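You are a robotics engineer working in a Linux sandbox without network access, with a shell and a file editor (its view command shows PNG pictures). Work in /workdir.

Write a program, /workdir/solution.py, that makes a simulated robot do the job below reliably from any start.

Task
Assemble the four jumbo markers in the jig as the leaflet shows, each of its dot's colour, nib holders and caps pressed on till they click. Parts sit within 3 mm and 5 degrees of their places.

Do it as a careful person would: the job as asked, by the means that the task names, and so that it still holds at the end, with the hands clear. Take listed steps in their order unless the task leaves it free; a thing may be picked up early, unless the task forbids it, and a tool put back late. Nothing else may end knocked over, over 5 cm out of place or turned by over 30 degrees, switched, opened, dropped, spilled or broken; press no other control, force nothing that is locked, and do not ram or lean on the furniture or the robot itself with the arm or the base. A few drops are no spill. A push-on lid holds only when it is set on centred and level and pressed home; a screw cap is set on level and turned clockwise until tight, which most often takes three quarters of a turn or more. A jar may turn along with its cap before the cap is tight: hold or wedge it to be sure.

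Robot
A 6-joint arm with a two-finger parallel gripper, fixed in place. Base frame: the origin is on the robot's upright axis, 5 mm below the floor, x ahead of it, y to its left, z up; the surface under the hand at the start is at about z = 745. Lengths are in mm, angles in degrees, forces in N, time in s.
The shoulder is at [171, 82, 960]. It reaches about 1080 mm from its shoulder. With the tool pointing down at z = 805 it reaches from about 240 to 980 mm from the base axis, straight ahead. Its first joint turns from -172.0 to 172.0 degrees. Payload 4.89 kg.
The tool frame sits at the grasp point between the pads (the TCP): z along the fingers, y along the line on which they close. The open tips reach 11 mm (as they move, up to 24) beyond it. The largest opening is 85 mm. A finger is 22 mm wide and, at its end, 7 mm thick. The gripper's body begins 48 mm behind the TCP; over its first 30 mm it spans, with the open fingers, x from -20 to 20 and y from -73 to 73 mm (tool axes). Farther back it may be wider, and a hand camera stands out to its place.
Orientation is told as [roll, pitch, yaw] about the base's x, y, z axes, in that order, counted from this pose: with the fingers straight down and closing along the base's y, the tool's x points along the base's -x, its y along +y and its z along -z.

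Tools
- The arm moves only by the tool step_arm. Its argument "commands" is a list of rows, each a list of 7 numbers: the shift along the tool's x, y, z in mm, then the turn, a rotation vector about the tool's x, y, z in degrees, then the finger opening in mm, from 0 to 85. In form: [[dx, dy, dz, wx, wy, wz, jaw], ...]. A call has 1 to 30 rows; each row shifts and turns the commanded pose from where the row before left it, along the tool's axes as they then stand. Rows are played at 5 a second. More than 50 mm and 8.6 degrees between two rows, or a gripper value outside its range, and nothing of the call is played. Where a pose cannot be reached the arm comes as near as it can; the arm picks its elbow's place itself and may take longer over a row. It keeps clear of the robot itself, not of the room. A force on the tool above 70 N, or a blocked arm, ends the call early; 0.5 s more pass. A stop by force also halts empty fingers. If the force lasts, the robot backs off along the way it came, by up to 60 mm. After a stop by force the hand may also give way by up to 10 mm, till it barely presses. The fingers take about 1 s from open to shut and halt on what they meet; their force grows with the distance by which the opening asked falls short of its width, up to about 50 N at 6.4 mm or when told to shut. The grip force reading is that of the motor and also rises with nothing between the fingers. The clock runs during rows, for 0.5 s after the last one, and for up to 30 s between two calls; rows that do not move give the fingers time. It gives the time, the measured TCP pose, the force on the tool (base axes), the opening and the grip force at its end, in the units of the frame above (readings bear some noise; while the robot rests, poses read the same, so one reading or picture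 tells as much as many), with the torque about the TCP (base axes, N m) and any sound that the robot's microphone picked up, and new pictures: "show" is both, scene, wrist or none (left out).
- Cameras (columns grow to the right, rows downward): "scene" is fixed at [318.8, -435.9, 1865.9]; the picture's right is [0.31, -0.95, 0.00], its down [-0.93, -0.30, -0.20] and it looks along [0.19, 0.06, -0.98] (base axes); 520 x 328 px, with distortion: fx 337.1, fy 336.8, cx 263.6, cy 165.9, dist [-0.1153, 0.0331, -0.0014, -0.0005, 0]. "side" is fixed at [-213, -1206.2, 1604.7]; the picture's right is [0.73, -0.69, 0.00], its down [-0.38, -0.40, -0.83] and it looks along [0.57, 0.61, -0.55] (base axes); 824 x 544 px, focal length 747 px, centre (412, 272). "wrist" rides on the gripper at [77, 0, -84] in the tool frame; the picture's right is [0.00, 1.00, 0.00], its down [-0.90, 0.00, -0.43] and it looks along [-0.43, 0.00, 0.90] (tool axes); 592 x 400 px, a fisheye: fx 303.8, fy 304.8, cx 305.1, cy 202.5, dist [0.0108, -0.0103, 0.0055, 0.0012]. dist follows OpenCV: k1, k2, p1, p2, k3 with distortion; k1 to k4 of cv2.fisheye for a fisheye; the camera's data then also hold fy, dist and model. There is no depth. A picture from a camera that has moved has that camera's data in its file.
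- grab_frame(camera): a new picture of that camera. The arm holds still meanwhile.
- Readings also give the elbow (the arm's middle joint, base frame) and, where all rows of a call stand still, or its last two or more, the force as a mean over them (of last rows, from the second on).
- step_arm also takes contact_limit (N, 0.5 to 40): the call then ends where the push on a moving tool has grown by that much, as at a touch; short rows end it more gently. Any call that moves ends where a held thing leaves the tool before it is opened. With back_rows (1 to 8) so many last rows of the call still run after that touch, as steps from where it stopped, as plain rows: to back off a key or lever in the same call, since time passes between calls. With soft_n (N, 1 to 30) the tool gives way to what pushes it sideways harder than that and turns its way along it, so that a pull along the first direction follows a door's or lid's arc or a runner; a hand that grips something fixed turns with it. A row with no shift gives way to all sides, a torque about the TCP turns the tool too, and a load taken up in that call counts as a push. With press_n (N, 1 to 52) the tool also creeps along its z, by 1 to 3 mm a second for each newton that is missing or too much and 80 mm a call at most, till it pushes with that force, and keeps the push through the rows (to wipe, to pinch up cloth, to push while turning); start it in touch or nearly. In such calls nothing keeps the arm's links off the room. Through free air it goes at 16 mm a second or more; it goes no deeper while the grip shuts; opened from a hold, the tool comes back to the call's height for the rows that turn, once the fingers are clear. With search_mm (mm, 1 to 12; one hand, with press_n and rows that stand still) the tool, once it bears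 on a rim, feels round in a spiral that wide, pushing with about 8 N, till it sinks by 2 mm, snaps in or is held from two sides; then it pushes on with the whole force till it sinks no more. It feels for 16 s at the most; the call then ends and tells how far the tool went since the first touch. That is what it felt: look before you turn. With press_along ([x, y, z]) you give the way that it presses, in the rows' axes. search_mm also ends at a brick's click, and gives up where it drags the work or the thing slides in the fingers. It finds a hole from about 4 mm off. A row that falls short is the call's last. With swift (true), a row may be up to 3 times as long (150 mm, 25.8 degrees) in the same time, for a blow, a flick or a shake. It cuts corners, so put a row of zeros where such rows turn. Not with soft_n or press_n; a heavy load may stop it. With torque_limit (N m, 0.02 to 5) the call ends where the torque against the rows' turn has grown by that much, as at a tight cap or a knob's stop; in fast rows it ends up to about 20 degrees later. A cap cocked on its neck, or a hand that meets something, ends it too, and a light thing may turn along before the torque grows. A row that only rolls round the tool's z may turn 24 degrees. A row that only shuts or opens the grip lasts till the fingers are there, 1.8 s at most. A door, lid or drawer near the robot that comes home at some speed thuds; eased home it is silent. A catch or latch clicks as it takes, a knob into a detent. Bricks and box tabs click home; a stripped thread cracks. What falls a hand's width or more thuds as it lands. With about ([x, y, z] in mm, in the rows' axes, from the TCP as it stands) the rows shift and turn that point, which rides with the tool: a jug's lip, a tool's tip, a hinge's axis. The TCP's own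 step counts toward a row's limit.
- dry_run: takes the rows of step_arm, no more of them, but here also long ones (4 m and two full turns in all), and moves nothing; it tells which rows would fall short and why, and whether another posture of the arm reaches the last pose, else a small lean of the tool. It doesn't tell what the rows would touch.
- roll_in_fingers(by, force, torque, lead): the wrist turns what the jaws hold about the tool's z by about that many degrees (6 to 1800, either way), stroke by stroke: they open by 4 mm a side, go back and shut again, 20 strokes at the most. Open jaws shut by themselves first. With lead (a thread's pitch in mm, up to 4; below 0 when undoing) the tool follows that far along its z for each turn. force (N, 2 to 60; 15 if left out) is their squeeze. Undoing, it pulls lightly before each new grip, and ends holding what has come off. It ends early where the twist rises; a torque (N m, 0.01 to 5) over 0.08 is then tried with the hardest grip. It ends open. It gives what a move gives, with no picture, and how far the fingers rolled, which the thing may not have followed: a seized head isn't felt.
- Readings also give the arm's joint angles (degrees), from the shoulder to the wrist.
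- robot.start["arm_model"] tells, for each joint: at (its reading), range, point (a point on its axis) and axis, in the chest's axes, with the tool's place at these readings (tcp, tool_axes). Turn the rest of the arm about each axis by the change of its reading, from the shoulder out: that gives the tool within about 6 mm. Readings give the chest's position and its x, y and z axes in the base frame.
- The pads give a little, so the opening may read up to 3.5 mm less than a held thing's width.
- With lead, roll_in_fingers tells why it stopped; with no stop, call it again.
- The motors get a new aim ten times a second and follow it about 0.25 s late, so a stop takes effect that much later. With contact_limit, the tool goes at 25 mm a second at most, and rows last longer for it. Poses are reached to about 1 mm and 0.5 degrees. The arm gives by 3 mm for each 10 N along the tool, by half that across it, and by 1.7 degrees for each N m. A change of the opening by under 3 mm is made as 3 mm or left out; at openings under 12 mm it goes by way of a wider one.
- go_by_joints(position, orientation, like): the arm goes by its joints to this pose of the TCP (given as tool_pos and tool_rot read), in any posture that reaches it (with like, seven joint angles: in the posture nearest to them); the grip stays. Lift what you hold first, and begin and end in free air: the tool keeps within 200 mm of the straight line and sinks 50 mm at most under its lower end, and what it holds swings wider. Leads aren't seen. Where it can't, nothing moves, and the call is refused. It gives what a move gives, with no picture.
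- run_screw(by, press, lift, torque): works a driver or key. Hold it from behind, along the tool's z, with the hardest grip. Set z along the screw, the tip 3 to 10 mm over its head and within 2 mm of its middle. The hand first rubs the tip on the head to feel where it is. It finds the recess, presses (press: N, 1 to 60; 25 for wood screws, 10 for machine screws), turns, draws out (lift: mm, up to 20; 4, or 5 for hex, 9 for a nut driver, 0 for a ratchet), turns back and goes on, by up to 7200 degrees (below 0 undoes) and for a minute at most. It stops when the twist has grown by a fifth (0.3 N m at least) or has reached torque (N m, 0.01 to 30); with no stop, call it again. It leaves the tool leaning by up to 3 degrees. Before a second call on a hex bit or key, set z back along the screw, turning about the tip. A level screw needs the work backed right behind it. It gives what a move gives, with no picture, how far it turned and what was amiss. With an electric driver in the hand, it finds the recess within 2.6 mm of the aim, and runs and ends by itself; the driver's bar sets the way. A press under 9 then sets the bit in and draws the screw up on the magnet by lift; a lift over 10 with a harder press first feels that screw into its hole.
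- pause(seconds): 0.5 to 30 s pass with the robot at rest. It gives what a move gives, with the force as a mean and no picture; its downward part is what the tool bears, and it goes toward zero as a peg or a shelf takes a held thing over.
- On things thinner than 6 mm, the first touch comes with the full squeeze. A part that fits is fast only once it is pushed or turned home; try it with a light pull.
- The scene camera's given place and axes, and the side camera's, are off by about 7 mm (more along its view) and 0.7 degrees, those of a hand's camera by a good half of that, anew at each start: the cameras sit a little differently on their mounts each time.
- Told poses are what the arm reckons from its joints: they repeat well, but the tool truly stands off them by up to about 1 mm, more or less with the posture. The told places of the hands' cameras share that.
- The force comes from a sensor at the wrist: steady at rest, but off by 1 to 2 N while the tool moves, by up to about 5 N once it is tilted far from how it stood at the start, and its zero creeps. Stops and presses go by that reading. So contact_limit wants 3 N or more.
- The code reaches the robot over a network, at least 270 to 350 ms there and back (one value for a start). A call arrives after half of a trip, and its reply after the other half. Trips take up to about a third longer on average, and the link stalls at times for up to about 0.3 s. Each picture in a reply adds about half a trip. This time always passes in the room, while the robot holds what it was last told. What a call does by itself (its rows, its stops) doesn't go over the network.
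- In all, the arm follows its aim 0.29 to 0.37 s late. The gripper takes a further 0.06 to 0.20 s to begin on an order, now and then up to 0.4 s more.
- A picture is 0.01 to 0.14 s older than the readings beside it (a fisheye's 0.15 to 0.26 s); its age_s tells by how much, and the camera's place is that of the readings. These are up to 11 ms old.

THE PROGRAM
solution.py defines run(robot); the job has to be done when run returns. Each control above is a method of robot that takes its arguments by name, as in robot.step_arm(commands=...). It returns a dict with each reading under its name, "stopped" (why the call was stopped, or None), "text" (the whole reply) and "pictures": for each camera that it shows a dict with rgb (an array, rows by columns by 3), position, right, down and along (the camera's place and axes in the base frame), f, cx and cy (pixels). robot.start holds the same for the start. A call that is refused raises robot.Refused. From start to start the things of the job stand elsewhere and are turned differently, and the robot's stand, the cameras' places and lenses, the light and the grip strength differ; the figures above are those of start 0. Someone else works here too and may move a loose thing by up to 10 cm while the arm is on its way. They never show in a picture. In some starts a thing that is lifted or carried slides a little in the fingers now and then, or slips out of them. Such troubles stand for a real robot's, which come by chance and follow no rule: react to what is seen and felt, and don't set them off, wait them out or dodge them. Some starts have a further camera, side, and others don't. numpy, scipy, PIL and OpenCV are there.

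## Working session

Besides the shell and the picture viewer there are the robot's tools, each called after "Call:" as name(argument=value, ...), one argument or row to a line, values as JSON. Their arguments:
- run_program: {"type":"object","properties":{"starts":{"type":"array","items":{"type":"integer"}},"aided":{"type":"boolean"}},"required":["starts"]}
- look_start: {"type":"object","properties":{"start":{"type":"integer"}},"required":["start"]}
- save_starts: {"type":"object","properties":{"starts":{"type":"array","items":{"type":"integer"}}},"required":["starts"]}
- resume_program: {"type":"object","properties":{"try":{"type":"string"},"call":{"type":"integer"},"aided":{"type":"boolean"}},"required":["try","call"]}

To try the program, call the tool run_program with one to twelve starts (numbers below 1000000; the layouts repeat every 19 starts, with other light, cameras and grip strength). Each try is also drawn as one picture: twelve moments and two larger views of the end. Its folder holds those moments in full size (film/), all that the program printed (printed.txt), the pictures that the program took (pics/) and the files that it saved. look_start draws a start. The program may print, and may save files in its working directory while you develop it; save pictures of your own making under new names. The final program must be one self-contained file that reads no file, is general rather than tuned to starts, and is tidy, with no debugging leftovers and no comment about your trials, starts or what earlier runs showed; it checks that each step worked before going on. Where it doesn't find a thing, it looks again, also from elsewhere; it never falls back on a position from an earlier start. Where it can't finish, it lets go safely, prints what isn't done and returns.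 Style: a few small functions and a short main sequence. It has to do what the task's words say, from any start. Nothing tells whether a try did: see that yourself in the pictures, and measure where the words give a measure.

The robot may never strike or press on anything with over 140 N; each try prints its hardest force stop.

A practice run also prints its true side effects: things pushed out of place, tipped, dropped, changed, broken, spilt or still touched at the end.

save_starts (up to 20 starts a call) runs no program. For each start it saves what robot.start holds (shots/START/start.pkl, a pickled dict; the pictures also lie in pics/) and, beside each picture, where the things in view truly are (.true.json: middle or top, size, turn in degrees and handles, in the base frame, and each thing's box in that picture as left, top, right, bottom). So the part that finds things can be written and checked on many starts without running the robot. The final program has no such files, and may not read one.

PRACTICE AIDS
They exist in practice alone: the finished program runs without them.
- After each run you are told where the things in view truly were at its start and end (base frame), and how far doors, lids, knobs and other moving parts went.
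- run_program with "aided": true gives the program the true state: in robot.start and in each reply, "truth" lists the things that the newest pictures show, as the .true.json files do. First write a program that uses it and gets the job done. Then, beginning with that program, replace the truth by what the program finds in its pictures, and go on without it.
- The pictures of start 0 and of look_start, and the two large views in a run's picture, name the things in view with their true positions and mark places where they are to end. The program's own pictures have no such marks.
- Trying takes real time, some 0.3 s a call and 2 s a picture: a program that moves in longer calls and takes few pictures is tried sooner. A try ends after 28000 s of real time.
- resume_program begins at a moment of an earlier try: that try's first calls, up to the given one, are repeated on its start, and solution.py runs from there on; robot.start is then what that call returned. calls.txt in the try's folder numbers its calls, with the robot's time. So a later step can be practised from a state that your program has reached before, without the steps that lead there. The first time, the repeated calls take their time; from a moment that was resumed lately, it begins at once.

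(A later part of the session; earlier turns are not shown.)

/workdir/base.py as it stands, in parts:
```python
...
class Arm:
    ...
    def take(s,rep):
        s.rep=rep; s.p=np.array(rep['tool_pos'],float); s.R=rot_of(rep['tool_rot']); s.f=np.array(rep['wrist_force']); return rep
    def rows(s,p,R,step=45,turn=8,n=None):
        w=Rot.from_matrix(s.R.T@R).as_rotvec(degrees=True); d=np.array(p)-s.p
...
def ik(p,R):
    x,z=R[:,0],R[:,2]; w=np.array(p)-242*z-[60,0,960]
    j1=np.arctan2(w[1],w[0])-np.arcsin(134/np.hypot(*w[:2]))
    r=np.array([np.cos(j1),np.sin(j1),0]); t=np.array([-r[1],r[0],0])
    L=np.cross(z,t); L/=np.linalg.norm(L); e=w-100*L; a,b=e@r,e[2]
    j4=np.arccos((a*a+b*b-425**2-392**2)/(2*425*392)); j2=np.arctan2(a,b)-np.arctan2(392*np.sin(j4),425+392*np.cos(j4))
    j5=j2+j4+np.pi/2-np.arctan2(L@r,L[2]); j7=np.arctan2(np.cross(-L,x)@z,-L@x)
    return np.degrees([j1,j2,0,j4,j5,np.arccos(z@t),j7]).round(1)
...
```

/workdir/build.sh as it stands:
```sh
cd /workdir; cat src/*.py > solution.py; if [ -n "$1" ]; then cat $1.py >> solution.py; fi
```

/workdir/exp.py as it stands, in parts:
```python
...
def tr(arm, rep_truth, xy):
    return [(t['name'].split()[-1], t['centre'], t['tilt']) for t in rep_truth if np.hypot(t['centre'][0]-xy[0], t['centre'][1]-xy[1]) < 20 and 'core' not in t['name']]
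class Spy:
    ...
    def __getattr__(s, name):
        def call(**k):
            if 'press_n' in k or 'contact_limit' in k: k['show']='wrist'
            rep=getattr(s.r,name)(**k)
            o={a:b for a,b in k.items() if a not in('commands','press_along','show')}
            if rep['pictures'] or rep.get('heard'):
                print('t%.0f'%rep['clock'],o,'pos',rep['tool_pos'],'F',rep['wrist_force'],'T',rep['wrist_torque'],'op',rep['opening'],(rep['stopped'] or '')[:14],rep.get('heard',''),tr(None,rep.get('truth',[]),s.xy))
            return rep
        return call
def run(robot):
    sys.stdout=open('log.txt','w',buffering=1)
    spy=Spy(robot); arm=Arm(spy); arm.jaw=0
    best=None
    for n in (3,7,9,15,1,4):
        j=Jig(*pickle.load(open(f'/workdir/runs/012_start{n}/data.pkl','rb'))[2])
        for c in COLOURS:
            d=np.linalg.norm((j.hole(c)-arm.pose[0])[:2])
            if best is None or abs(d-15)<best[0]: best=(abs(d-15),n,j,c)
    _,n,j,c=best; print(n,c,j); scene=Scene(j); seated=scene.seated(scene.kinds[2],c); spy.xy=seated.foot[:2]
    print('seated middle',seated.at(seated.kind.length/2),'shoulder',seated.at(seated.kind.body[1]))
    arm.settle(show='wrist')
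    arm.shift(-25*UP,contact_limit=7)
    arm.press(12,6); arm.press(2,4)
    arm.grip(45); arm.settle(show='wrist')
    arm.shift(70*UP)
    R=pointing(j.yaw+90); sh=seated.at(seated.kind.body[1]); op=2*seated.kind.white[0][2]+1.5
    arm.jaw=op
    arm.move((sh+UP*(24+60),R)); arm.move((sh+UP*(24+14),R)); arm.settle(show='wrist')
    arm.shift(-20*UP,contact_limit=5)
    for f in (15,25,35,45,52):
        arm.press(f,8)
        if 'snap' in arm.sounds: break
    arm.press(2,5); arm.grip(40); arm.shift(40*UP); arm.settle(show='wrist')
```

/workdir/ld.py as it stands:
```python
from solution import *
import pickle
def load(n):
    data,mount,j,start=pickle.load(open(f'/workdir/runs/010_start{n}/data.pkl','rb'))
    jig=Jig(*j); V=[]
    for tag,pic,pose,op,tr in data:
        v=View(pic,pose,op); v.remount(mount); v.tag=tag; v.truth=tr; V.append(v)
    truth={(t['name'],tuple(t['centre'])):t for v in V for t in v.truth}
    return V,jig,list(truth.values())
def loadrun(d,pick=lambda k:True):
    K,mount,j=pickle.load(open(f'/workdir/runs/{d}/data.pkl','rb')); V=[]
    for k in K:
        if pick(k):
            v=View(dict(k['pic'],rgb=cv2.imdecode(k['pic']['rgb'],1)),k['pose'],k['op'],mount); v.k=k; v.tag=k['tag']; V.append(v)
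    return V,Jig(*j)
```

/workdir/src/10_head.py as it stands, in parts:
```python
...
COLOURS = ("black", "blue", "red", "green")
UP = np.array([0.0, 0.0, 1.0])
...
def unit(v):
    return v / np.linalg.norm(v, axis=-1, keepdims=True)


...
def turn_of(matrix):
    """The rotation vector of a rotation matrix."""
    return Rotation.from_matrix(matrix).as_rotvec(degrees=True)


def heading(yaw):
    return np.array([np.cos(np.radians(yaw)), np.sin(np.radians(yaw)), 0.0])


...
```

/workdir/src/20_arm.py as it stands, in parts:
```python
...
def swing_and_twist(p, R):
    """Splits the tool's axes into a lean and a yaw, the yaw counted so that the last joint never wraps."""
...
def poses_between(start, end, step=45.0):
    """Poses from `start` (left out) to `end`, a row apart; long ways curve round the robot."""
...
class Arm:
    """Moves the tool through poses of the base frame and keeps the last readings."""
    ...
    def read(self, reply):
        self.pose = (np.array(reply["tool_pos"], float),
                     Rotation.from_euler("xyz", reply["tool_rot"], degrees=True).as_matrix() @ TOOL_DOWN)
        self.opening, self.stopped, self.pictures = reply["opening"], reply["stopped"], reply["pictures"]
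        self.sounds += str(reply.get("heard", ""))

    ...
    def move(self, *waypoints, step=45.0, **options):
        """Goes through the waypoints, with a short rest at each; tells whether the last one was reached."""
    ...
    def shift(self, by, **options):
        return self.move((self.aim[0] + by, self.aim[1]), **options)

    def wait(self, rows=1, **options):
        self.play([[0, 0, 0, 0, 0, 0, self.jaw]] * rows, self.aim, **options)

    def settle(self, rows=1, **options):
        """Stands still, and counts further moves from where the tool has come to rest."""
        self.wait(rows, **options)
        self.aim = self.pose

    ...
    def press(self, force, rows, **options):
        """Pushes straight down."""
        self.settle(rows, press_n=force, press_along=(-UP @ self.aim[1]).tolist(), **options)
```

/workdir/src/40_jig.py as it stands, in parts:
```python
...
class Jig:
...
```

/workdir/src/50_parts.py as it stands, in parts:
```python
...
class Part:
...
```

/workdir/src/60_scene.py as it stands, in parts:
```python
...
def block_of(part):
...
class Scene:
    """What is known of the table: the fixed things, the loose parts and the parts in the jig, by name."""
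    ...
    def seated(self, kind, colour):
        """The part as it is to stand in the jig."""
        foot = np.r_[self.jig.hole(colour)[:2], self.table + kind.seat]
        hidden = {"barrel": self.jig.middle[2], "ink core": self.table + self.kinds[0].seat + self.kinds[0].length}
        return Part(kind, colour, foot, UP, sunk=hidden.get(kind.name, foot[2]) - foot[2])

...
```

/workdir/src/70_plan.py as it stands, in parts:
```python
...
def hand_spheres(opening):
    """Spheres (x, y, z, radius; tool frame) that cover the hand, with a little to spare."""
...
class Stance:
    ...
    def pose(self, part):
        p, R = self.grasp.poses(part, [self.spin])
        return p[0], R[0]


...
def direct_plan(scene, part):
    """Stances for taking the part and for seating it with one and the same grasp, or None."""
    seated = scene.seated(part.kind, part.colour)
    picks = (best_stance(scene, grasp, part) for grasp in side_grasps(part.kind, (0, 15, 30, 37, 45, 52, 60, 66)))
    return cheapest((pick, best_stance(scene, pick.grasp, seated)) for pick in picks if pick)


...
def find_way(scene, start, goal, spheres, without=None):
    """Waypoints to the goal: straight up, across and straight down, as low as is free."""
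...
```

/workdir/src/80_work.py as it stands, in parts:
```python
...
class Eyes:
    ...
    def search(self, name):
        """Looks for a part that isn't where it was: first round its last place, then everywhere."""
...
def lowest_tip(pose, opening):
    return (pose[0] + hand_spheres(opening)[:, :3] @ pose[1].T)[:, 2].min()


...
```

View /workdir/v/a.png

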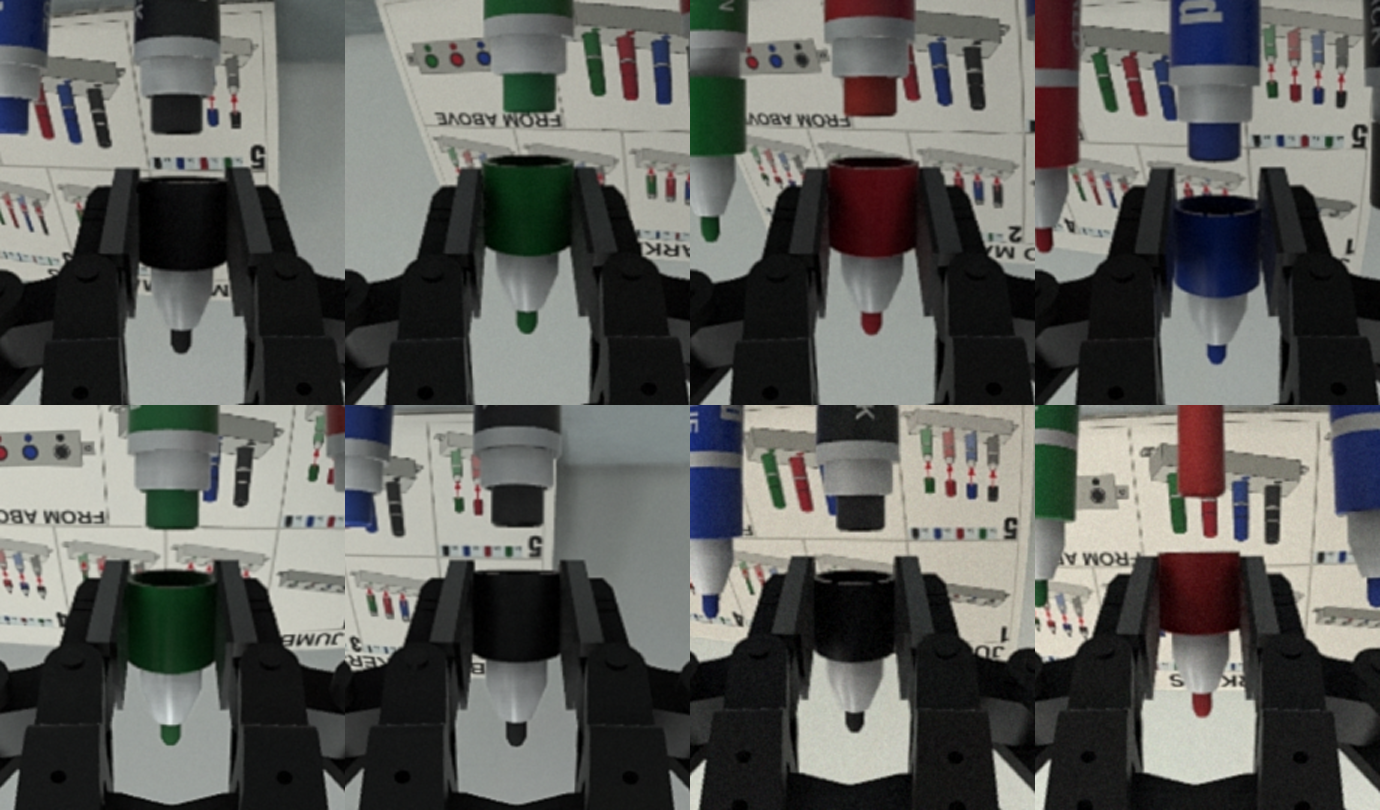

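```bash
cd /workdir && python3 - <<'E'
s=open('exp.py').read()
head=s[:s.index('def run(robot)')]
open('exphead.py','w').write(head.replace("if rep['pictures'] or rep.get('heard'):","s.rep=rep\n            if not QUIET and (rep['pictures'] or rep.get('heard')):")+'QUIET=False\n')
E
cat > expbody.py <<'E'
def run(robot):
    global QUIET
    QUIET=True
    sys.stdout=open('log.txt','w',buffering=1)
    spy=Spy(robot); arm=Arm(spy); arm.jaw=0
    arm.settle(show='wrist'); p,R=arm.pose
    def state():
        T=tr(None,spy.rep['truth'],p[:2]+[15,0]); b=[t for t in T if t[0]=='barrel'][0]; h=[t for t in T if t[0]=='holder'][0]
        return 'z%.1f F%s d%s bz%.0f tilt %d,%d %s'%(arm.pose[0][2],np.round(spy.rep['wrist_force']).astype(int).tolist(),(np.array(h[1])-b[1]).astype(int).tolist(),b[1][2],b[2],h[2],arm.sounds)
    for r,a in ((0,0),(2,0),(2,90),(2,180),(2,270),(3.5,45),(3.5,135),(3.5,225),(3.5,315)):
        arm.move((p+r*heading(a),R)); s0=None
        arm.shift(-25*UP,contact_limit=5); s1=state()
        t=spy.rep['clock']; arm.press(9,3,search_mm=5); s2=state()
        print(r,a,'| contact',s1,'| search %.1fs'%(spy.rep['clock']-t),s2,spy.rep.get('the tool went since the first touch'),spy.rep['stopped'])
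        if r==0: print(spy.rep['text'][-300:])
        arm.move((np.r_[arm.pose[0][:2],p[2]],R),step=4)
        if 'snap' in arm.sounds: break
E
cat exphead.py expbody.py > exp.py; ./build.sh exp
```

```text
(no output)
```

Call:
resume_program(
  try="012_start7",
  call=316,
  aided=true,
)

```text
start 7: the program ran to its end; ended at 839 s after 37 calls; force stops 0; side effects: jumbo black barrel is still touched; jumbo black nib is still touched; picture: runs/015_start7/film.png
truly, at the start (base frame, mm): marker barrel middle [746.0, -85.0, 784.0], turned -127.0 degrees; ink core middle [645.0, 157.0, 792.0], turned -92.0 degrees; marker barrel middle [884.0, 134.0, 784.0], turned 65.0 degrees; ink core middle [642.0, 48.0, 792.0], turned -92.0 degrees; marker barrel middle [516.0, -60.0, 784.0], turned 86.0 degrees; ink core middle [647.0, 211.0, 792.0], turned -92.0 degrees; marker barrel middle [766.0, 242.0, 784.0], turned 117.0 degrees; ink core middle [643.0, 102.0, 792.0], turned -92.0 degrees; nib holder middle [684.0, -458.0, 753.0], turned 18.0 degrees; jumbo cap middle [572.0, -292.0, 753.0], turned -115.0 degrees; nib holder middle [691.0, -146.0, 753.0], turned 110.0 degrees; jumbo cap middle [739.0, -384.0, 753.0], turned -120.0 degrees; nib holder middle [783.0, -277.0, 753.0], turned -170.0 degrees; jumbo cap middle [555.0, -491.0, 753.0], turned -120.0 degrees; nib holder middle [728.0, -594.0, 753.0], turned 61.0 degrees; jumbo cap middle [720.0, -241.0, 753.0], turned -13.0 degrees
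truly, at the end (base frame, mm): marker barrel middle [652.0, -103.0, 808.0], turned -146.0 degrees; marker barrel middle [649.0, -158.0, 790.0], turned 45.0 degrees; ink core middle [649.0, -159.0, 797.0], turned -103.0 degrees; marker barrel middle [648.0, -213.0, 790.0], turned 46.0 degrees; ink core middle [649.0, -213.0, 797.0], turned -134.0 degrees; marker barrel middle [646.0, -267.0, 790.0], turned 77.0 degrees; ink core middle [647.0, -267.0, 797.0], turned -122.0 degrees; nib holder middle [653.0, -101.0, 872.0], turned 171.0 degrees; jumbo cap middle [572.0, -292.0, 753.0], turned -115.0 degrees; nib holder middle [521.0, -204.0, 751.0], turned -108.0 degrees; jumbo cap middle [739.0, -384.0, 753.0], turned -120.0 degrees; nib holder middle [783.0, -277.0, 753.0], turned -170.0 degrees; jumbo cap middle [555.0, -491.0, 753.0], turned -120.0 degrees; nib holder middle [728.0, -594.0, 753.0], turned 61.0 degrees; jumbo cap middle [720.0, -241.0, 753.0], turned -13.0 degrees; leaflet middle [950.0, -272.0, 876.0], turned -86.0 degrees
```

Call:
resume_program(
  try="012_start3",
  call=308,
  aided=true,
)

```text
start 3: the program ran to its end; ended at 931 s after 37 calls; force stops 0; side effects: jumbo green nib is still touched; picture: runs/016_start3/film.png
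truly, at the start (base frame, mm): marker barrel middle [744.0, -14.0, 793.0], turned -161.0 degrees; ink core middle [611.0, 208.0, 801.0], turned -86.0 degrees; marker barrel middle [724.0, 54.0, 793.0], turned -22.0 degrees; ink core middle [619.0, 98.0, 801.0], turned -86.0 degrees; marker barrel middle [785.0, -188.0, 793.0], turned 161.0 degrees; ink core middle [607.0, 263.0, 801.0], turned -86.0 degrees; marker barrel middle [686.0, 352.0, 761.0], turned 139.0 degrees; ink core middle [615.0, 153.0, 801.0], turned -86.0 degrees; nib holder middle [453.0, -175.0, 761.0], turned -25.0 degrees; jumbo cap middle [703.0, -300.0, 760.0], turned -5.0 degrees; nib holder middle [764.0, -112.0, 761.0], turned -78.0 degrees; jumbo cap middle [730.0, -191.0, 760.0], turned -156.0 degrees; nib holder middle [582.0, -169.0, 761.0], turned -34.0 degrees; jumbo cap middle [593.0, -430.0, 760.0], turned 130.0 degrees; nib holder middle [486.0, -521.0, 761.0], turned 18.0 degrees; jumbo cap middle [592.0, -364.0, 760.0], turned -42.0 degrees
truly, at the end (base frame, mm): marker barrel middle [647.0, -50.0, 799.0], turned -161.0 degrees; ink core middle [646.0, -50.0, 806.0], turned -101.0 degrees; marker barrel middle [651.0, -104.0, 799.0], turned -62.0 degrees; ink core middle [651.0, -105.0, 806.0], turned -112.0 degrees; marker barrel middle [655.0, -160.0, 799.0], turned 160.0 degrees; ink core middle [655.0, -160.0, 806.0], turned -111.0 degrees; marker barrel middle [659.0, -215.0, 799.0], turned 155.0 degrees; ink core middle [659.0, -215.0, 806.0], turned -87.0 degrees; nib holder middle [453.0, -175.0, 761.0], turned -25.0 degrees; jumbo cap middle [703.0, -300.0, 760.0], turned -5.0 degrees; nib holder middle [764.0, -112.0, 761.0], turned -78.0 degrees; jumbo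 cap middle [497.0, -1.0, 760.0], turned 87.0 degrees; nib holder middle [529.0, -133.0, 759.0], turned 64.0 degrees; jumbo cap middle [467.0, -408.0, 760.0], turned -129.0 degrees; nib holder middle [660.0, -219.0, 886.0], turned 170.0 degrees; jumbo cap middle [592.0, -364.0, 760.0], turned -42.0 degrees
```

```bash
cd /workdir && cut -c1-260 runs/015_start7/log.txt; cut -c1-260 runs/016_start3/log.txt
```

```text
0 0 | contact z849.8 F[0, 2, 1] d[-1, 1, 70] bz790 tilt 0,1  | search 16.3s z844.3 F[2, 4, 1] d[-2, 0, 64] bz790 tilt 2,1  [-1.1, -1.7, -5.5] stopped in row 3: it sank and bears again, or is held from two sides; the commanded pose is now the measured one
ool went since the first touch: [-1.1, -1.7, -5.5]
chest position: [-0.1, -0.1, 960.0]
chest axes: [[1.0, 0.0, 0.0], [0.0, 1.0, 0.0], [0.0, 0.0, 1.0]]
stops so far: 1, the hardest at 70 N
stopped in row 3: it sank and bears again, or is held from two sides; the commanded pose is now the measured one
2 0 | contact z844.4 F[1, 2, 0] d[0, 0, 64] bz790 tilt 0,1  | search 17.7s z844.5 F[-11, -6, 6] d[2, 1, 64] bz790 tilt 3,0  [2.9, 1.3, 0.2] None
2 90 | contact z855.1 F[1, 2, 0] d[2, 5, 75] bz790 tilt 2,1  | search 17.6s z854.1 F[1, 1, 8] d[1, 3, 74] bz790 tilt 0,1  [-0.7, -2.6, -0.5] None
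2 180 | contact z850.4 F[1, 2, 1] d[-3, 2, 70] bz790 tilt 0,1  | search 13.9s z845.2 F[1, 2, 1] d[-2, -1, 65] bz790 tilt 2,1  [0.6, -2.7, -5.0] stopped in row 3: it sank and bears again, or is held from two sides; the commanded pose is now the measured one
2 270 | contact z845.0 F[1, 2, 0] d[0, -1, 65] bz790 tilt 1,1  | search 17.6s z843.3 F[-2, -1, 7] d[-1, 0, 63] bz790 tilt 0,0  [1.9, 1.2, -1.5] None
3.5 45 | contact z856.1 F[0, 2, -4] d[1, 2, 64] bz802 tilt 3,0  | search 4.3s z843.7 F[1, 2, 0] d[-1, 1, 64] bz790 tilt 1,2  [-1.5, -1.9, -11.9] stopped in row 3: it sank and bears again, or is held from two sides; the commanded pose is now the measured one
3.5 135 | contact z857.0 F[2, 1, -4] d[-2, 1, 63] bz803 tilt 3,1  | search 4.8s z851.4 F[2, 2, -2] d[-2, 1, 63] bz798 tilt 3,1  [0.9, -1.4, -5.9] stopped in row 3: it sank and bears again, or is held from two sides; the commanded pose is now the measured one
3.5 225 | contact z855.9 F[2, 4, -2] d[-2, 0, 64] bz802 tilt 3,1  | search 4.2s z844.1 F[1, 2, 1] d[-1, 1, 63] bz790 tilt 2,1  [2.0, 0.9, -10.7] stopped in row 3: it sank and bears again, or is held from two sides; the commanded pose is now the measured one
3.5 315 | contact z843.7 F[1, 2, 0] d[0, -1, 63] bz790 tilt 1,0  | search 17.6s z843.1 F[-4, -4, 8] d[0, 2, 63] bz790 tilt 2,1  [0.5, 3.8, -0.4] None
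0 0 | contact z858.5 F[0, 2, -2] d[-1, 0, 70] bz799 tilt 0,0  | search 17.8s z857.5 F[9, 14, 6] d[-1, -2, 69] bz799 tilt 2,0  [-1.1, -3.1, -0.8] None
s: [-44.9, 40.8, 0.0, 130.6, 226.5, 59.3, -19.1]
elbow: [262.0, -190.9, 1282.0]
joints allow a turn about the tool's z of: [190.0, -150.0]
the tool went since the first touch: [-1.1, -3.1, -0.8]
chest position: [-0.1, 0.3, 960.0]
chest axes: [[1.0, 0.0, 0.0], [0.0, 1.0, -0.0004], [0.0, 0.0004, 1.0]]
2 0 | contact z858.3 F[0, 2, -1] d[1, -1, 70] bz799 tilt 0,0  | search 17.9s z857.1 F[3, 1, 5] d[-1, 1, 70] bz798 tilt 2,1  [-2.4, 2.4, -1.0] None
2 90 | contact z859.5 F[1, 1, -2] d[0, 2, 71] bz799 tilt 0,0  | search 17.4s z857.5 F[1, 1, 0] d[-2, 0, 69] bz799 tilt 2,0  [-2.6, -2.1, -1.7] stopped in row 3: it sank and bears again, or is held from two sides; the commanded pose is now the measured one
2 180 | contact z859.9 F[1, 1, -2] d[-3, 0, 72] bz798 tilt 0,1  | search 17.9s z856.6 F[0, 0, 4] d[1, 1, 69] bz798 tilt 1,0  [3.9, 0.0, -2.7] None
2 270 | contact z858.7 F[0, 2, -2] d[-1, -1, 70] bz799 tilt 0,1  | search 17.8s z857.2 F[-13, 0, 4] d[2, 1, 68] bz799 tilt 2,1  [3.6, 2.3, -0.8] None
3.5 45 | contact z870.0 F[1, 1, -2] d[7, 3, 81] bz799 tilt 0,1  | search 17.9s z869.3 F[3, 3, 5] d[3, 1, 81] bz799 tilt 3,1  [-3.6, -3.5, 0.0] None
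3.5 135 | contact z870.0 F[1, 2, -1] d[-3, 2, 83] bz798 tilt 0,1  | search 17.8s z870.2 F[0, -1, 4] d[-2, 7, 82] bz799 tilt 2,1  [1.1, 5.6, 0.3] None
3.5 225 | contact z859.4 F[1, 2, -1] d[-2, -1, 72] bz798 tilt 0,2  | search 17.9s z857.0 F[-10, -1, 3] d[2, 1, 69] bz799 tilt 2,1  [4.9, 2.6, -2.3] None
3.5 315 | contact z869.6 F[1, 2, -2] d[7, -1, 81] bz799 tilt 0,2  | search 17.5s z863.1 F[1, 1, -1] d[0, -4, 75] bz799 tilt 0,1  [-4.8, -2.4, -5.9] stopped in row 3: it sank and bears again, or is held from two sides; the commanded pose is now the measured one
```

```bash
cd /workdir && cat > expbody.py <<'E'
def run(robot):
    global QUIET
    QUIET=True
    sys.stdout=open('log.txt','w',buffering=1)
    spy=Spy(robot); arm=Arm(spy); arm.jaw=0
    arm.settle(show='wrist'); p,R=arm.pose
    import glob
    best=None
    for n in (3,7,9,4):
        for k in pickle.load(open(f'/workdir/runs/012_start{n}/data.pkl','rb'))[0]:
            if k['held'] and 'nib' in k['held'][0]:
                d=np.linalg.norm(k['pose'][0]-p-7*UP)
                if best is None or d<best[0]: best=(d,k['held'])
    foot=best[1][1]; print(best[0],best[1][0])
    def state():
        T=tr(None,spy.rep['truth'],p[:2]+(R@foot)[:2]); b=[t for t in T if t[0]=='barrel'][0]; h=[t for t in T if t[0]=='holder'][0]
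        return 'z%.1f d%s bz%.0f tilt %d,%d %s'%(arm.pose[0][2],(np.array(b[1])-h[1]).astype(int).tolist(),b[1][2],b[2],h[2],arm.sounds)
    def wrench(): return np.r_[spy.rep['wrist_force'],np.array(spy.rep['wrist_torque'])*1000]
    for r,a in [(0,0)]+[(1.5,a) for a in range(0,360,60)]+[(2.7,a) for a in range(30,360,60)]+[(4,a) for a in range(0,360,90)]:
        arm.move((p+r*heading(a),R)); arm.wait(3); w0=wrench()
        arm.shift(-25*UP,contact_limit=4); s1=state()
        arm.press(9,6); w=wrench()-w0; s2=state()
        F,T=w[:3],w[3:]; f=arm.pose[1]@foot; T=T-np.cross(f,F); c=np.array([-T[1],T[0]])/F[2]
        print(r,a,'|',s1,'|',s2,'F',F.round(1),'contact',c.round(1))
        arm.move((np.r_[arm.pose[0][:2],p[2]],R),step=4)
        if 'snap' in arm.sounds: break
E
cat exphead.py expbody.py > exp.py; ./build.sh exp
```

```text
(no output)
```

Call:
resume_program(
  try="012_start7",
  call=316,
  aided=true,
)

```text
start 7: the program ran to its end; ended at 829 s after 86 calls; force stops 0; side effects: jumbo black barrel is still touched; jumbo black nib is still touched; picture: runs/017_start7/film.png
truly, at the start (base frame, mm): marker barrel middle [746.0, -85.0, 784.0], turned -127.0 degrees; ink core middle [645.0, 157.0, 792.0], turned -92.0 degrees; marker barrel middle [884.0, 134.0, 784.0], turned 65.0 degrees; ink core middle [642.0, 48.0, 792.0], turned -92.0 degrees; marker barrel middle [516.0, -60.0, 784.0], turned 86.0 degrees; ink core middle [647.0, 211.0, 792.0], turned -92.0 degrees; marker barrel middle [766.0, 242.0, 784.0], turned 117.0 degrees; ink core middle [643.0, 102.0, 792.0], turned -92.0 degrees; nib holder middle [684.0, -458.0, 753.0], turned 18.0 degrees; jumbo cap middle [572.0, -292.0, 753.0], turned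 -115.0 degrees; nib holder middle [691.0, -146.0, 753.0], turned 110.0 degrees; jumbo cap middle [739.0, -384.0, 753.0], turned -120.0 degrees; nib holder middle [783.0, -277.0, 753.0], turned -170.0 degrees; jumbo cap middle [555.0, -491.0, 753.0], turned -120.0 degrees; nib holder middle [728.0, -594.0, 753.0], turned 61.0 degrees; jumbo cap middle [720.0, -241.0, 753.0], turned -13.0 degrees
truly, at the end (base frame, mm): marker barrel middle [650.0, -106.0, 808.0], turned -168.0 degrees; marker barrel middle [649.0, -158.0, 790.0], turned 45.0 degrees; ink core middle [649.0, -159.0, 797.0], turned -103.0 degrees; marker barrel middle [648.0, -213.0, 790.0], turned 46.0 degrees; ink core middle [649.0, -213.0, 797.0], turned -134.0 degrees; marker barrel middle [646.0, -267.0, 790.0], turned 77.0 degrees; ink core middle [647.0, -267.0, 797.0], turned -122.0 degrees; nib holder middle [650.0, -107.0, 872.0], turned 170.0 degrees; jumbo cap middle [572.0, -292.0, 753.0], turned -115.0 degrees; nib holder middle [521.0, -204.0, 751.0], turned -108.0 degrees; jumbo cap middle [739.0, -384.0, 753.0], turned -120.0 degrees; nib holder middle [783.0, -277.0, 753.0], turned -170.0 degrees; jumbo cap middle [555.0, -491.0, 753.0], turned -120.0 degrees; nib holder middle [728.0, -594.0, 753.0], turned 61.0 degrees; jumbo cap middle [720.0, -241.0, 753.0], turned -13.0 degrees; leaflet middle [950.0, -272.0, 876.0], turned -86.0 degrees
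```

Call:
resume_program(
  try="012_start3",
  call=308,
  aided=true,
)

```text
start 3: the program ran to its end; ended at 885 s after 86 calls; force stops 0; side effects: jumbo green nib is still touched; picture: runs/018_start3/film.png
truly, at the start (base frame, mm): marker barrel middle [744.0, -14.0, 793.0], turned -161.0 degrees; ink core middle [611.0, 208.0, 801.0], turned -86.0 degrees; marker barrel middle [724.0, 54.0, 793.0], turned -22.0 degrees; ink core middle [619.0, 98.0, 801.0], turned -86.0 degrees; marker barrel middle [785.0, -188.0, 793.0], turned 161.0 degrees; ink core middle [607.0, 263.0, 801.0], turned -86.0 degrees; marker barrel middle [686.0, 352.0, 761.0], turned 139.0 degrees; ink core middle [615.0, 153.0, 801.0], turned -86.0 degrees; nib holder middle [453.0, -175.0, 761.0], turned -25.0 degrees; jumbo cap middle [703.0, -300.0, 760.0], turned -5.0 degrees; nib holder middle [764.0, -112.0, 761.0], turned -78.0 degrees; jumbo cap middle [730.0, -191.0, 760.0], turned -156.0 degrees; nib holder middle [582.0, -169.0, 761.0], turned -34.0 degrees; jumbo cap middle [593.0, -430.0, 760.0], turned 130.0 degrees; nib holder middle [486.0, -521.0, 761.0], turned 18.0 degrees; jumbo cap middle [592.0, -364.0, 760.0], turned -42.0 degrees
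truly, at the end (base frame, mm): marker barrel middle [647.0, -50.0, 799.0], turned -161.0 degrees; ink core middle [646.0, -50.0, 806.0], turned -101.0 degrees; marker barrel middle [651.0, -104.0, 799.0], turned -62.0 degrees; ink core middle [651.0, -105.0, 806.0], turned -112.0 degrees; marker barrel middle [655.0, -160.0, 799.0], turned 160.0 degrees; ink core middle [655.0, -160.0, 806.0], turned -111.0 degrees; marker barrel middle [659.0, -215.0, 799.0], turned 119.0 degrees; ink core middle [659.0, -215.0, 806.0], turned -122.0 degrees; nib holder middle [453.0, -175.0, 761.0], turned -25.0 degrees; jumbo cap middle [703.0, -300.0, 760.0], turned -5.0 degrees; nib holder middle [764.0, -112.0, 761.0], turned -78.0 degrees; jumbo cap middle [497.0, -1.0, 760.0], turned 87.0 degrees; nib holder middle [529.0, -133.0, 759.0], turned 64.0 degrees; jumbo cap middle [467.0, -408.0, 760.0], turned -129.0 degrees; nib holder middle [659.0, -219.0, 882.0], turned 169.0 degrees; jumbo cap middle [592.0, -364.0, 760.0], turned -42.0 degrees
```

```bash
cd /workdir && cut -c1-260 runs/017_start7/log.txt; cut -c1-260 runs/018_start3/log.txt
```

```text
1.2041594578792036 black nib holder
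0 0 | z850.1 d[1, -1, -70] bz790 tilt 0,1  | z849.7 d[2, -1, -69] bz790 tilt 1,1  F [-0.6 -0.8  8.3] contact [ 23.3 -12.5]
1.5 0 | z849.2 d[0, 0, -65] bz793 tilt 1,1  | z844.9 d[0, 0, -64] bz790 tilt 1,1  F [-0.9  0.1  9.6] contact [ 2.1 -1.8]
1.5 60 | z850.2 d[0, -1, -65] bz795 tilt 2,1  | z845.3 d[0, -1, -65] bz790 tilt 2,1  F [-1.  -1.   9.2] contact [-2.4  9.9]
1.5 120 | z854.8 d[2, -1, -64] bz800 tilt 3,1  | z848.2 d[1, -1, -65] bz793 tilt 3,1  F [-0.6 -1.6  3.6] contact [-6.6 18.6]
1.5 180 | z848.7 d[2, 0, -64] bz794 tilt 3,1  | z845.2 d[1, 0, -65] bz790 tilt 2,1  F [ 0.9 -0.6  8.8] contact [-2.1  0.3]
1.5 240 | z844.9 d[1, 0, -64] bz790 tilt 2,1  | z844.6 d[1, 0, -64] bz790 tilt 2,1  F [ 1.6 -1.3  9.2] contact [-8.3 -3.7]
1.5 300 | z844.7 d[1, 0, -64] bz790 tilt 1,1  | z844.4 d[1, 0, -64] bz790 tilt 1,0  F [ 1.5 -1.2  9.1] contact [-2.6 -0.6]
2.7 30 | z844.8 d[-1, -1, -64] bz790 tilt 2,1  | z844.4 d[-1, -1, -64] bz790 tilt 1,0  F [-0.2 -1.3 10.5] contact [2.3 3. ]
2.7 90 | z855.1 d[1, -1, -64] bz800 tilt 3,1  | z851.4 d[1, -1, -64] bz797 tilt 3,1  F [ 0.  -1.2  7.6] contact [-13.8  17.1]
2.7 150 | z857.3 d[2, 0, -65] bz802 tilt 3,1  | z851.9 d[2, -1, -65] bz797 tilt 3,1  F [ 0.2 -1.7  9.1] contact [-28.7   1.2]
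2.7 210 | z852.1 d[3, 0, -65] bz797 tilt 3,1  | z845.8 d[2, 0, -64] bz791 tilt 3,0  F [3.  0.2 6. ] contact [-7.  -2.9]
2.7 270 | z845.0 d[1, 1, -64] bz790 tilt 2,1  | z844.5 d[1, 1, -64] bz790 tilt 2,1  F [ 2.   0.7 11.4] contact [-3.2  3.3]
2.7 330 | z844.7 d[0, 1, -64] bz790 tilt 1,1  | z844.3 d[0, 1, -64] bz790 tilt 1,1  F [ 0.   1.3 11.7] contact [-5.7  4. ]
4 0 | z845.1 d[-2, 0, -64] bz790 tilt 2,1  | z844.6 d[-2, 0, -64] bz790 tilt 2,0  F [-2.6 -0.8  9.5] contact [ 3.3 -3.2]
4 90 | z857.9 d[0, -3, -64] bz803 tilt 4,1  | z855.5 d[1, -3, -65] bz800 tilt 4,0  F [-0.4 -0.7  7.1] contact [-21.2  15.7]
4 180 | z855.9 d[2, -1, -64] bz801 tilt 4,1  | z851.3 d[2, -1, -65] bz796 tilt 4,1  F [ 2.4 -1.6  6.6] contact [ -4.7 -13. ]
4 270 | z845.4 d[0, 2, -65] bz790 tilt 2,1  | z844.7 d[1, 2, -64] bz790 tilt 2,1  F [ 2.5  2.8 10.3] contact [13.6  1.7]
1.9131126469708915 green nib holder
0 0 | z858.5 d[1, 0, -70] bz799 tilt 0,0  | z856.6 d[1, 0, -69] bz798 tilt 0,1  F [ 0.   0.2 13.3] contact [-1.7 -0.5]
1.5 0 | z858.6 d[-1, 0, -71] bz798 tilt 0,1  | z857.2 d[-1, 0, -69] bz798 tilt 0,1  F [-0.5  0.2 11.5] contact [-0.4  1.5]
1.5 60 | z859.6 d[-1, -2, -71] bz799 tilt 0,1  | z859.1 d[-1, -2, -71] bz798 tilt 0,1  F [-0.5 -0.6 12.1] contact [ -4.5 -13. ]
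1.5 120 | z859.5 d[1, -2, -71] bz799 tilt 0,1  | z859.1 d[1, -2, -71] bz798 tilt 0,0  F [ 0.7  0.5 12.8] contact [ 5. -9.]
1.5 180 | z859.9 d[2, 0, -72] bz798 tilt 0,1  | z859.1 d[2, 0, -71] bz798 tilt 0,0  F [ 0.6  0.6 12.2] contact [10.2 -7.3]
1.5 240 | z858.7 d[0, 0, -70] bz799 tilt 0,1  | z857.1 d[0, 1, -69] bz798 tilt 1,1  F [ 0.4  0.6 10.6] contact [ 5.1 -4.9]
1.5 300 | z858.7 d[0, 1, -70] bz799 tilt 0,1  | z856.4 d[0, 1, -69] bz798 tilt 0,0  F [ 0.3  0.1 11.9] contact [2.1 1.7]
2.7 30 | z859.6 d[-2, -1, -71] bz799 tilt 0,1  | z859.1 d[-3, -1, -71] bz798 tilt 0,0  F [ 0.1 -0.6 11.8] contact [-11.8  -6.5]
2.7 90 | z863.6 d[0, -3, -75] bz799 tilt 0,1  | z859.0 d[1, -3, -72] bz798 tilt 0,0  F [-0.3 -2.2 11.9] contact [  3.8 -10.1]
2.7 150 | z860.3 d[3, -2, -72] bz799 tilt 0,1  | z859.4 d[3, -2, -72] bz798 tilt 0,0  F [ 0.1 -0.6 11.8] contact [13.5 -8.4]
2.7 210 | z859.8 d[3, 1, -71] bz799 tilt 0,1  | z859.2 d[2, 1, -72] bz798 tilt 0,0  F [ 0.9  0.1 12.1] contact [ 2.6 -1.6]
2.7 270 | z859.8 d[-1, 2, -71] bz799 tilt 0,1  | z859.4 d[0, 2, -72] bz798 tilt 0,1  F [ 1.6  1.2 12.6] contact [-6.2 12. ]
2.7 330 | z859.4 d[-2, 2, -71] bz799 tilt 0,0  | z858.9 d[-2, 1, -71] bz798 tilt 0,0  F [-0.5  0.  10.8] contact [-8.8  7.3]
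4 0 | z859.7 d[-4, 0, -71] bz799 tilt 0,1  | z858.9 d[-3, 0, -71] bz798 tilt 0,1  F [-0.1 -0.1 10.1] contact [-15.    0.9]
4 90 | z864.0 d[0, -4, -75] bz799 tilt 0,1  | z863.4 d[0, -5, -76] bz798 tilt 0,1  F [-0.9 -1.1 13. ] contact [ -2.5 -13.3]
4 180 | z870.5 d[4, 0, -82] bz799 tilt 0,1  | z869.3 d[4, 0, -82] bz798 tilt 0,0  F [ 0.1 -1.1 13.5] contact [12. -2.]
4 270 | z863.9 d[0, 4, -75] bz799 tilt 0,2  | z863.2 d[1, 4, -76] bz798 tilt 1,1  F [ 0.9  0.7 11.4] contact [-1.5 11. ]
```

```bash
cd /workdir
python3 - <<'E'
import re,glob,numpy as np
for f in sorted(glob.glob('/workdir/runs/012_start*/log.txt')):
    E=[]
    for l in open(f):
        if 'in hand' in l:
            m=re.search(r'err \[(.*?)\] tilt (\d+)',l)
            if not m: print(f[-16:-8],l[:120]); continue
            e=np.array(m.group(1).split(),float); E.append(e)
            if np.linalg.norm(e)>2.6 or int(m.group(2))>2: print(f[-16:-8],re.sub(r' +',' ',l)[:140].strip())
    print(f[-16:-8],len(E),'srch',[re.sub(r' +',' ',l)[:12] for l in open(f) if 'search_mm' in l][:30])
E
```

```text
2_start1 16 srch [' #135 t320 5', ' #179 t427 5']
_start15 18 srch [' #65 t159 5 ', ' #86 t209 5 ', ' #314 t724 5', ' #316 t743 5', ' #340 t812 5', ' #342 t830 5', ' #366 t899 5', ' #368 t918 5', ' #418 t1045 ', ' #420 t1064 ', ' #444 t1131 ', ' #446 t1150 ', ' #470 t1217 ', ' #472 t1236 ']
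2_start2 0 srch []
2_start3 #379 in hand: red nib holder m0.84 at [ 654.4 -160.1 893.2] ax [0. 0. 1.] err [2.6 0.1 0.8] tilt 1 yaw 70.0 op 25.2
2_start3 20 srch [' #93 t228 5 ', ' #407 t971 5', ' #409 t990 5', ' #433 t1064 ', ' #435 t1083 ', ' #459 t1152 ', ' #461 t1172 ', ' #485 t1241 ', ' #487 t1260 ', ' #511 t1330 ', ' #513 t1350 ', ' #537 t1422 ', ' #539 t1441 ', ' #563 t1511 ', ' #565 t1530 ', ' #589 t1599 ', ' #591 t1618 ']
2_start4 #169 in hand: blue ink core m0.84 at [ 569.7 -304.8 880. ] ax [ 0. -0. 1.] err [ 2.3 -1.2 -1. ] tilt 0 yaw -107.0 op 14.0
2_start4 #361 in hand: red cap m0.90 at [ 567. -358.1 894.9] ax [-0. -0. 1.] err [0. 0.1 0.1] tilt 179 yaw 160.0 op 22.8
2_start4 15 srch [' #341 t794 5', ' #343 t813 5']
2_start6 6 srch []
2_start7 16 srch [' #154 t334 5', ' #429 t930 5', ' #431 t949 5', ' #475 t1057 ', ' #477 t1070 ', ' #499 t1125 ', ' #501 t1142 ']
2_start9 14 srch [' #137 t329 5', ' #352 t846 5']
```

```bash
cd /workdir && ./build.sh dev; ls runs/012_start9 | head; sed -n 309,314p runs/012_start9/calls.txt; cat > t1.py <<'E'
from ld import *
def scene_of(d,n,withparts=True):
    """scene from truth at picture number n"""
    K,mount,j=pickle.load(open(f'/workdir/runs/{d}/data.pkl','rb')); return K,mount,Jig(*j)
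K,mount,jig=scene_of('012_start9',310)
for k in K:
    if 305<k['n']<318: print(k['n'],k['tag'],k['pose'][0].round(),k['pose'][1].round(2).tolist())
sc=Scene(jig); cap=Part(sc.kinds[3],'blue',np.array([21.1,-645.8,761.2])-19.3*np.array([.04,-1,0]),unit(np.array([.04,-1,0])))
pick,place=direct_plan(sc,cap); p,R=pick.pose(cap); print(p,R.round(2),swing_and_twist(p,R))
E
python3 t1.py; grep -n "def ik" -A32 base.py
```

```text
calls.txt
data.pkl
film
film.png
log.txt
pics
printed.txt
solution.py
309 737.8 s step_arm
310 739.1 s step_arm
311 741.1 s step_arm
312 742.3 s step_arm
313 743.6 s step_arm
314 747.6 s step_arm
308 inspect [  23. -737.  870.] [[-0.02, 1.0, -0.02], [0.82, 0.03, 0.58], [0.58, -0.0, -0.82]]
310 inspect [  20. -599.  896.] [[-0.03, 1.0, 0.02], [0.91, 0.03, -0.41], [-0.41, 0.0, -0.91]]
315 inspect [ 384. -768.  897.] [[0.35, 0.87, -0.35], [0.93, -0.36, 0.04], [-0.09, -0.34, -0.94]]
317 inspect [ 285. -750.  895.] [[-0.39, 0.82, 0.41], [0.88, 0.47, -0.09], [-0.26, 0.33, -0.91]]
[  21.4010603  -653.32650745  778.23263727] [[-0.03  1.   -0.02]
 [ 0.87  0.04  0.5 ]
 [ 0.5   0.   -0.87]] (array([29.97602876,  1.19904115, -0.        ]), np.float64(-87.70938995736147))
45:def ik(p,R):
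46-    x,z=R[:,0],R[:,2]; w=np.array(p)-242*z-[60,0,960]
47-    j1=np.arctan2(w[1],w[0])-np.arcsin(134/np.hypot(*w[:2]))
48-    r=np.array([np.cos(j1),np.sin(j1),0]); t=np.array([-r[1],r[0],0])
49-    L=np.cross(z,t); L/=np.linalg.norm(L); e=w-100*L; a,b=e@r,e[2]
50-    j4=np.arccos((a*a+b*b-425**2-392**2)/(2*425*392)); j2=np.arctan2(a,b)-np.arctan2(392*np.sin(j4),425+392*np.cos(j4))
51-    j5=j2+j4+np.pi/2-np.arctan2(L@r,L[2]); j7=np.arctan2(np.cross(-L,x)@z,-L@x)
52-    return np.degrees([j1,j2,0,j4,j5,np.arccos(z@t),j7]).round(1)
53-def dirv(y): return np.array([np.cos(np.radians(y)),np.sin(np.radians(y)),0])
54-UP=np.array([0,0,1.])
55-KNOWN={'stopped','text','clock','tool_pos','tool_rot','wrist_force','wrist_torque','opening','gripper_force','joint angles','elbow','chest position','chest axes','truth','pictures','arm_model','mean force',"joints allow a turn about the tool's z of"}
```

```bash
cd /workdir && cat >> ld.py <<'E'
def truth_parts(sc,truth):
    """loose parts by truth, axis from tilt only for upright; colours unknown"""
    return truth
E
cat > t1.py <<'E'
from ld import *
src=open('base.py').read(); exec(src[src.index('def ik'):src.index('def dirv')])
K,mount,j=pickle.load(open(f'/workdir/runs/012_start9/data.pkl','rb')); jig=Jig(*j)
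start=[k for k in K if k['n']==310][0]['pose']
sc=Scene(jig); cap=Part(sc.kinds[3],'blue',np.array([21.1,-645.8,761.2])-19.3*np.array([.04,-1,0]),unit(np.array([.04,-1,0])))
sc.built={p.name:p for k in sc.kinds[:3] for p in [sc.seated(k,c) for c in COLOURS]}
pick,place=direct_plan(sc,cap); p,R=pick.pose(cap)
goal=(p + UP * (block_of(cap).top + 14 - lowest_tip((p, R), pick.opening)), R)
way=find_way(sc,start,goal,hand_spheres(85))
print(ik(*start))
for w in way: print(w[0].round(),ik(*w))
E
python3 t1.py; ls runs/012_start9/film; ls runs/012_start9/pics | head -3
```

```text
[-110.6   17.2    0.   120.2  159.9   80.8  -20.6]
[  22. -662.  812.] [-102.3   50.4    0.    63.7   85.    97.2  -12.7]
00_0s.png
01_40s.png
02_62s.png
03_120s.png
04_173s.png
05_217s.png
06_312s.png
07_387s.png
08_533s.png
09_738s.png
10_821s.png
11_949s.png
000_scene.json
000_scene.png
000_side.json
```

```bash
cd /workdir && cat > expbody.py <<'E'
def run(robot):
    sys.stdout=open('log.txt','w',buffering=1)
    spy=Spy(robot); arm=Arm(spy)
    K,mount,j=pickle.load(open(f'/workdir/runs/012_start9/data.pkl','rb')); jig=Jig(*j)
    start=[k for k in K if k['n']==310][0]['pose']
    goal=(np.array([22,-662,812.]),np.array([[-0.03,1,-0.02],[0.866,0.04,0.5],[0.5,0,-0.866]])); u,_,v=np.linalg.svd(goal[1]); goal=(goal[0],u@v)
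    def rep(tag): print(tag,spy.rep['clock'],arm.pose[0],spy.rep['joint angles'],'rot err',turn_of(arm.pose[1]@goal[1].T).round(1),spy.rep['text'].split('\n')[-3:])
    arm.move((start[0]+150*UP,start[1])); arm.move(start); arm.settle(); rep('start')
    print(arm.move(goal)); rep('moved')
    for k in range(3): arm.wait(); rep('wait')
    print(arm.move(goal)); rep('again')
E
cat exphead.py expbody.py > exp.py; ./build.sh exp
```

```text
(no output)
```

Call:
run_program(
  starts=[9],
  aided=true,
)

```text
start 9: the program ran to its end; ended at 13 s after 8 calls; force stops 0; side effects: none; picture: runs/019_start9/film.png
truly, at the start (base frame, mm): marker barrel middle [582.0, -210.0, 792.0], turned 156.0 degrees; ink core middle [579.0, -323.0, 801.0], turned -129.0 degrees; marker barrel middle [480.0, -380.0, 792.0], turned 179.0 degrees; ink core middle [511.0, -407.0, 801.0], turned -129.0 degrees; marker barrel middle [732.0, -428.0, 792.0], turned 170.0 degrees; ink core middle [613.0, -281.0, 801.0], turned -129.0 degrees; marker barrel middle [468.0, -609.0, 792.0], turned -174.0 degrees; ink core middle [545.0, -365.0, 801.0], turned -129.0 degrees; nib holder middle [215.0, -769.0, 762.0], turned -169.0 degrees; jumbo cap middle [279.0, -630.0, 761.0], turned 68.0 degrees; nib holder middle [316.0, -567.0, 762.0], turned -161.0 degrees; jumbo cap middle [203.0, -987.0, 761.0], turned 9.0 degrees; nib holder middle [278.0, -479.0, 762.0], turned 140.0 degrees; jumbo cap middle [339.0, -750.0, 761.0], turned -33.0 degrees; nib holder middle [258.0, -910.0, 762.0], turned 33.0 degrees; jumbo cap middle [142.0, -704.0, 761.0], turned -46.0 degrees
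truly, at the end (base frame, mm): marker barrel middle [582.0, -210.0, 792.0], turned 156.0 degrees; ink core middle [579.0, -323.0, 801.0], turned -129.0 degrees; marker barrel middle [480.0, -380.0, 792.0], turned 179.0 degrees; ink core middle [511.0, -407.0, 801.0], turned -129.0 degrees; marker barrel middle [732.0, -428.0, 792.0], turned 170.0 degrees; ink core middle [613.0, -281.0, 801.0], turned -129.0 degrees; marker barrel middle [468.0, -609.0, 792.0], turned -174.0 degrees; ink core middle [545.0, -365.0, 801.0], turned -129.0 degrees; nib holder middle [215.0, -769.0, 762.0], turned -169.0 degrees; jumbo cap middle [279.0, -630.0, 761.0], turned 68.0 degrees; nib holder middle [316.0, -567.0, 762.0], turned -161.0 degrees; jumbo cap middle [203.0, -987.0, 761.0], turned 9.0 degrees; nib holder middle [278.0, -479.0, 762.0], turned 140.0 degrees; jumbo cap middle [339.0, -750.0, 761.0], turned -33.0 degrees; nib holder middle [258.0, -910.0, 762.0], turned 33.0 degrees; jumbo cap middle [142.0, -704.0, 761.0], turned -46.0 degrees
```

```bash
cd /workdir && cut -c1-400 runs/019_start9/log.txt
```

```text
start 6.7 [  19.8 -599.2  895.4] [-110.5, 17.2, 0.0, 120.1, 159.7, 80.8, -20.6] rot err [-54.1  -2.2  -0.3] ["joints allow a turn about the tool's z of: [190.0, -150.0]", 'chest position: [0.0, -0.2, 960.0]', 'chest axes: [[1.0, 0.0, 0.0], [0.0, 1.0, 0.0], [0.0, 0.0, 1.0]]']
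False
moved 8.0 [  19.9 -601.9  892. ] [-110.0, 17.9, 0.0, 118.1, 156.2, 81.9, -20.4] rot err [-51.7  -2.1  -0.3] ["joints allow a turn about the tool's z of: [190.0, -150.0]", 'chest position: [0.0, -0.2, 960.0]', 'chest axes: [[1.0, 0.0, 0.0], [0.0, 1.0, 0.0], [0.0, 0.0, 1.0]]']
wait 9.3 [  19.9 -601.8  891.8] [-110.0, 17.9, 0.0, 118.1, 156.2, 81.9, -20.4] rot err [-51.7  -2.1  -0.3] ["joints allow a turn about the tool's z of: [190.0, -150.0]", 'chest position: [0.0, -0.2, 960.0]', 'chest axes: [[1.0, 0.0, 0.0], [0.0, 1.0, 0.0], [0.0, 0.0, 1.0]]']
wait 10.6 [  19.9 -601.8  891.8] [-110.0, 17.9, 0.0, 118.1, 156.2, 81.9, -20.4] rot err [-51.7  -2.1  -0.3] ["joints allow a turn about the tool's z of: [190.0, -150.0]", 'chest position: [0.0, -0.2, 960.0]', 'chest axes: [[1.0, 0.0, 0.0], [0.0, 1.0, 0.0], [0.0, 0.0, 1.0]]']
wait 11.8 [  19.9 -601.8  891.9] [-110.0, 17.9, 0.0, 118.1, 156.2, 81.9, -20.4] rot err [-51.7  -2.1  -0.3] ["joints allow a turn about the tool's z of: [190.0, -150.0]", 'chest position: [0.0, -0.2, 960.0]', 'chest axes: [[1.0, 0.0, 0.0], [0.0, 1.0, 0.0], [0.0, 0.0, 1.0]]']
False
again 13.1 [  20.2 -602.9  890.7] [-109.7, 18.2, 0.0, 117.5, 155.2, 82.3, -20.3] rot err [-50.9  -2.   -0.2] ["joints allow a turn about the tool's z of: [190.0, -150.0]", 'chest position: [0.0, -0.2, 960.0]', 'chest axes: [[1.0, 0.0, 0.0], [0.0, 1.0, 0.0], [0.0, 0.0, 1.0]]']
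```

```bash
cd /workdir && python3 - <<'E'
s=open('expbody.py').read()
s=s[:s.index("    print(arm.move(goal))")]+'''    P,Rs=poses_between(arm.aim,goal); path=list(zip(P,Rs))
    rows=[[*(R0.T @ (p1 - p0)), *turn_of(R0.T @ R1), 85] for (p0, R0), (p1, R1) in zip([arm.aim] + path, path)]
    print(np.round(rows,1)); print(robot.dry_run(commands=np.array(rows).tolist())['text'])
    print(arm.move(goal)); print(spy.rep['text'])
'''
open('expbody.py','w').write(s)
E
cat exphead.py expbody.py > exp.py; ./build.sh exp
```

```text
(no output)
```

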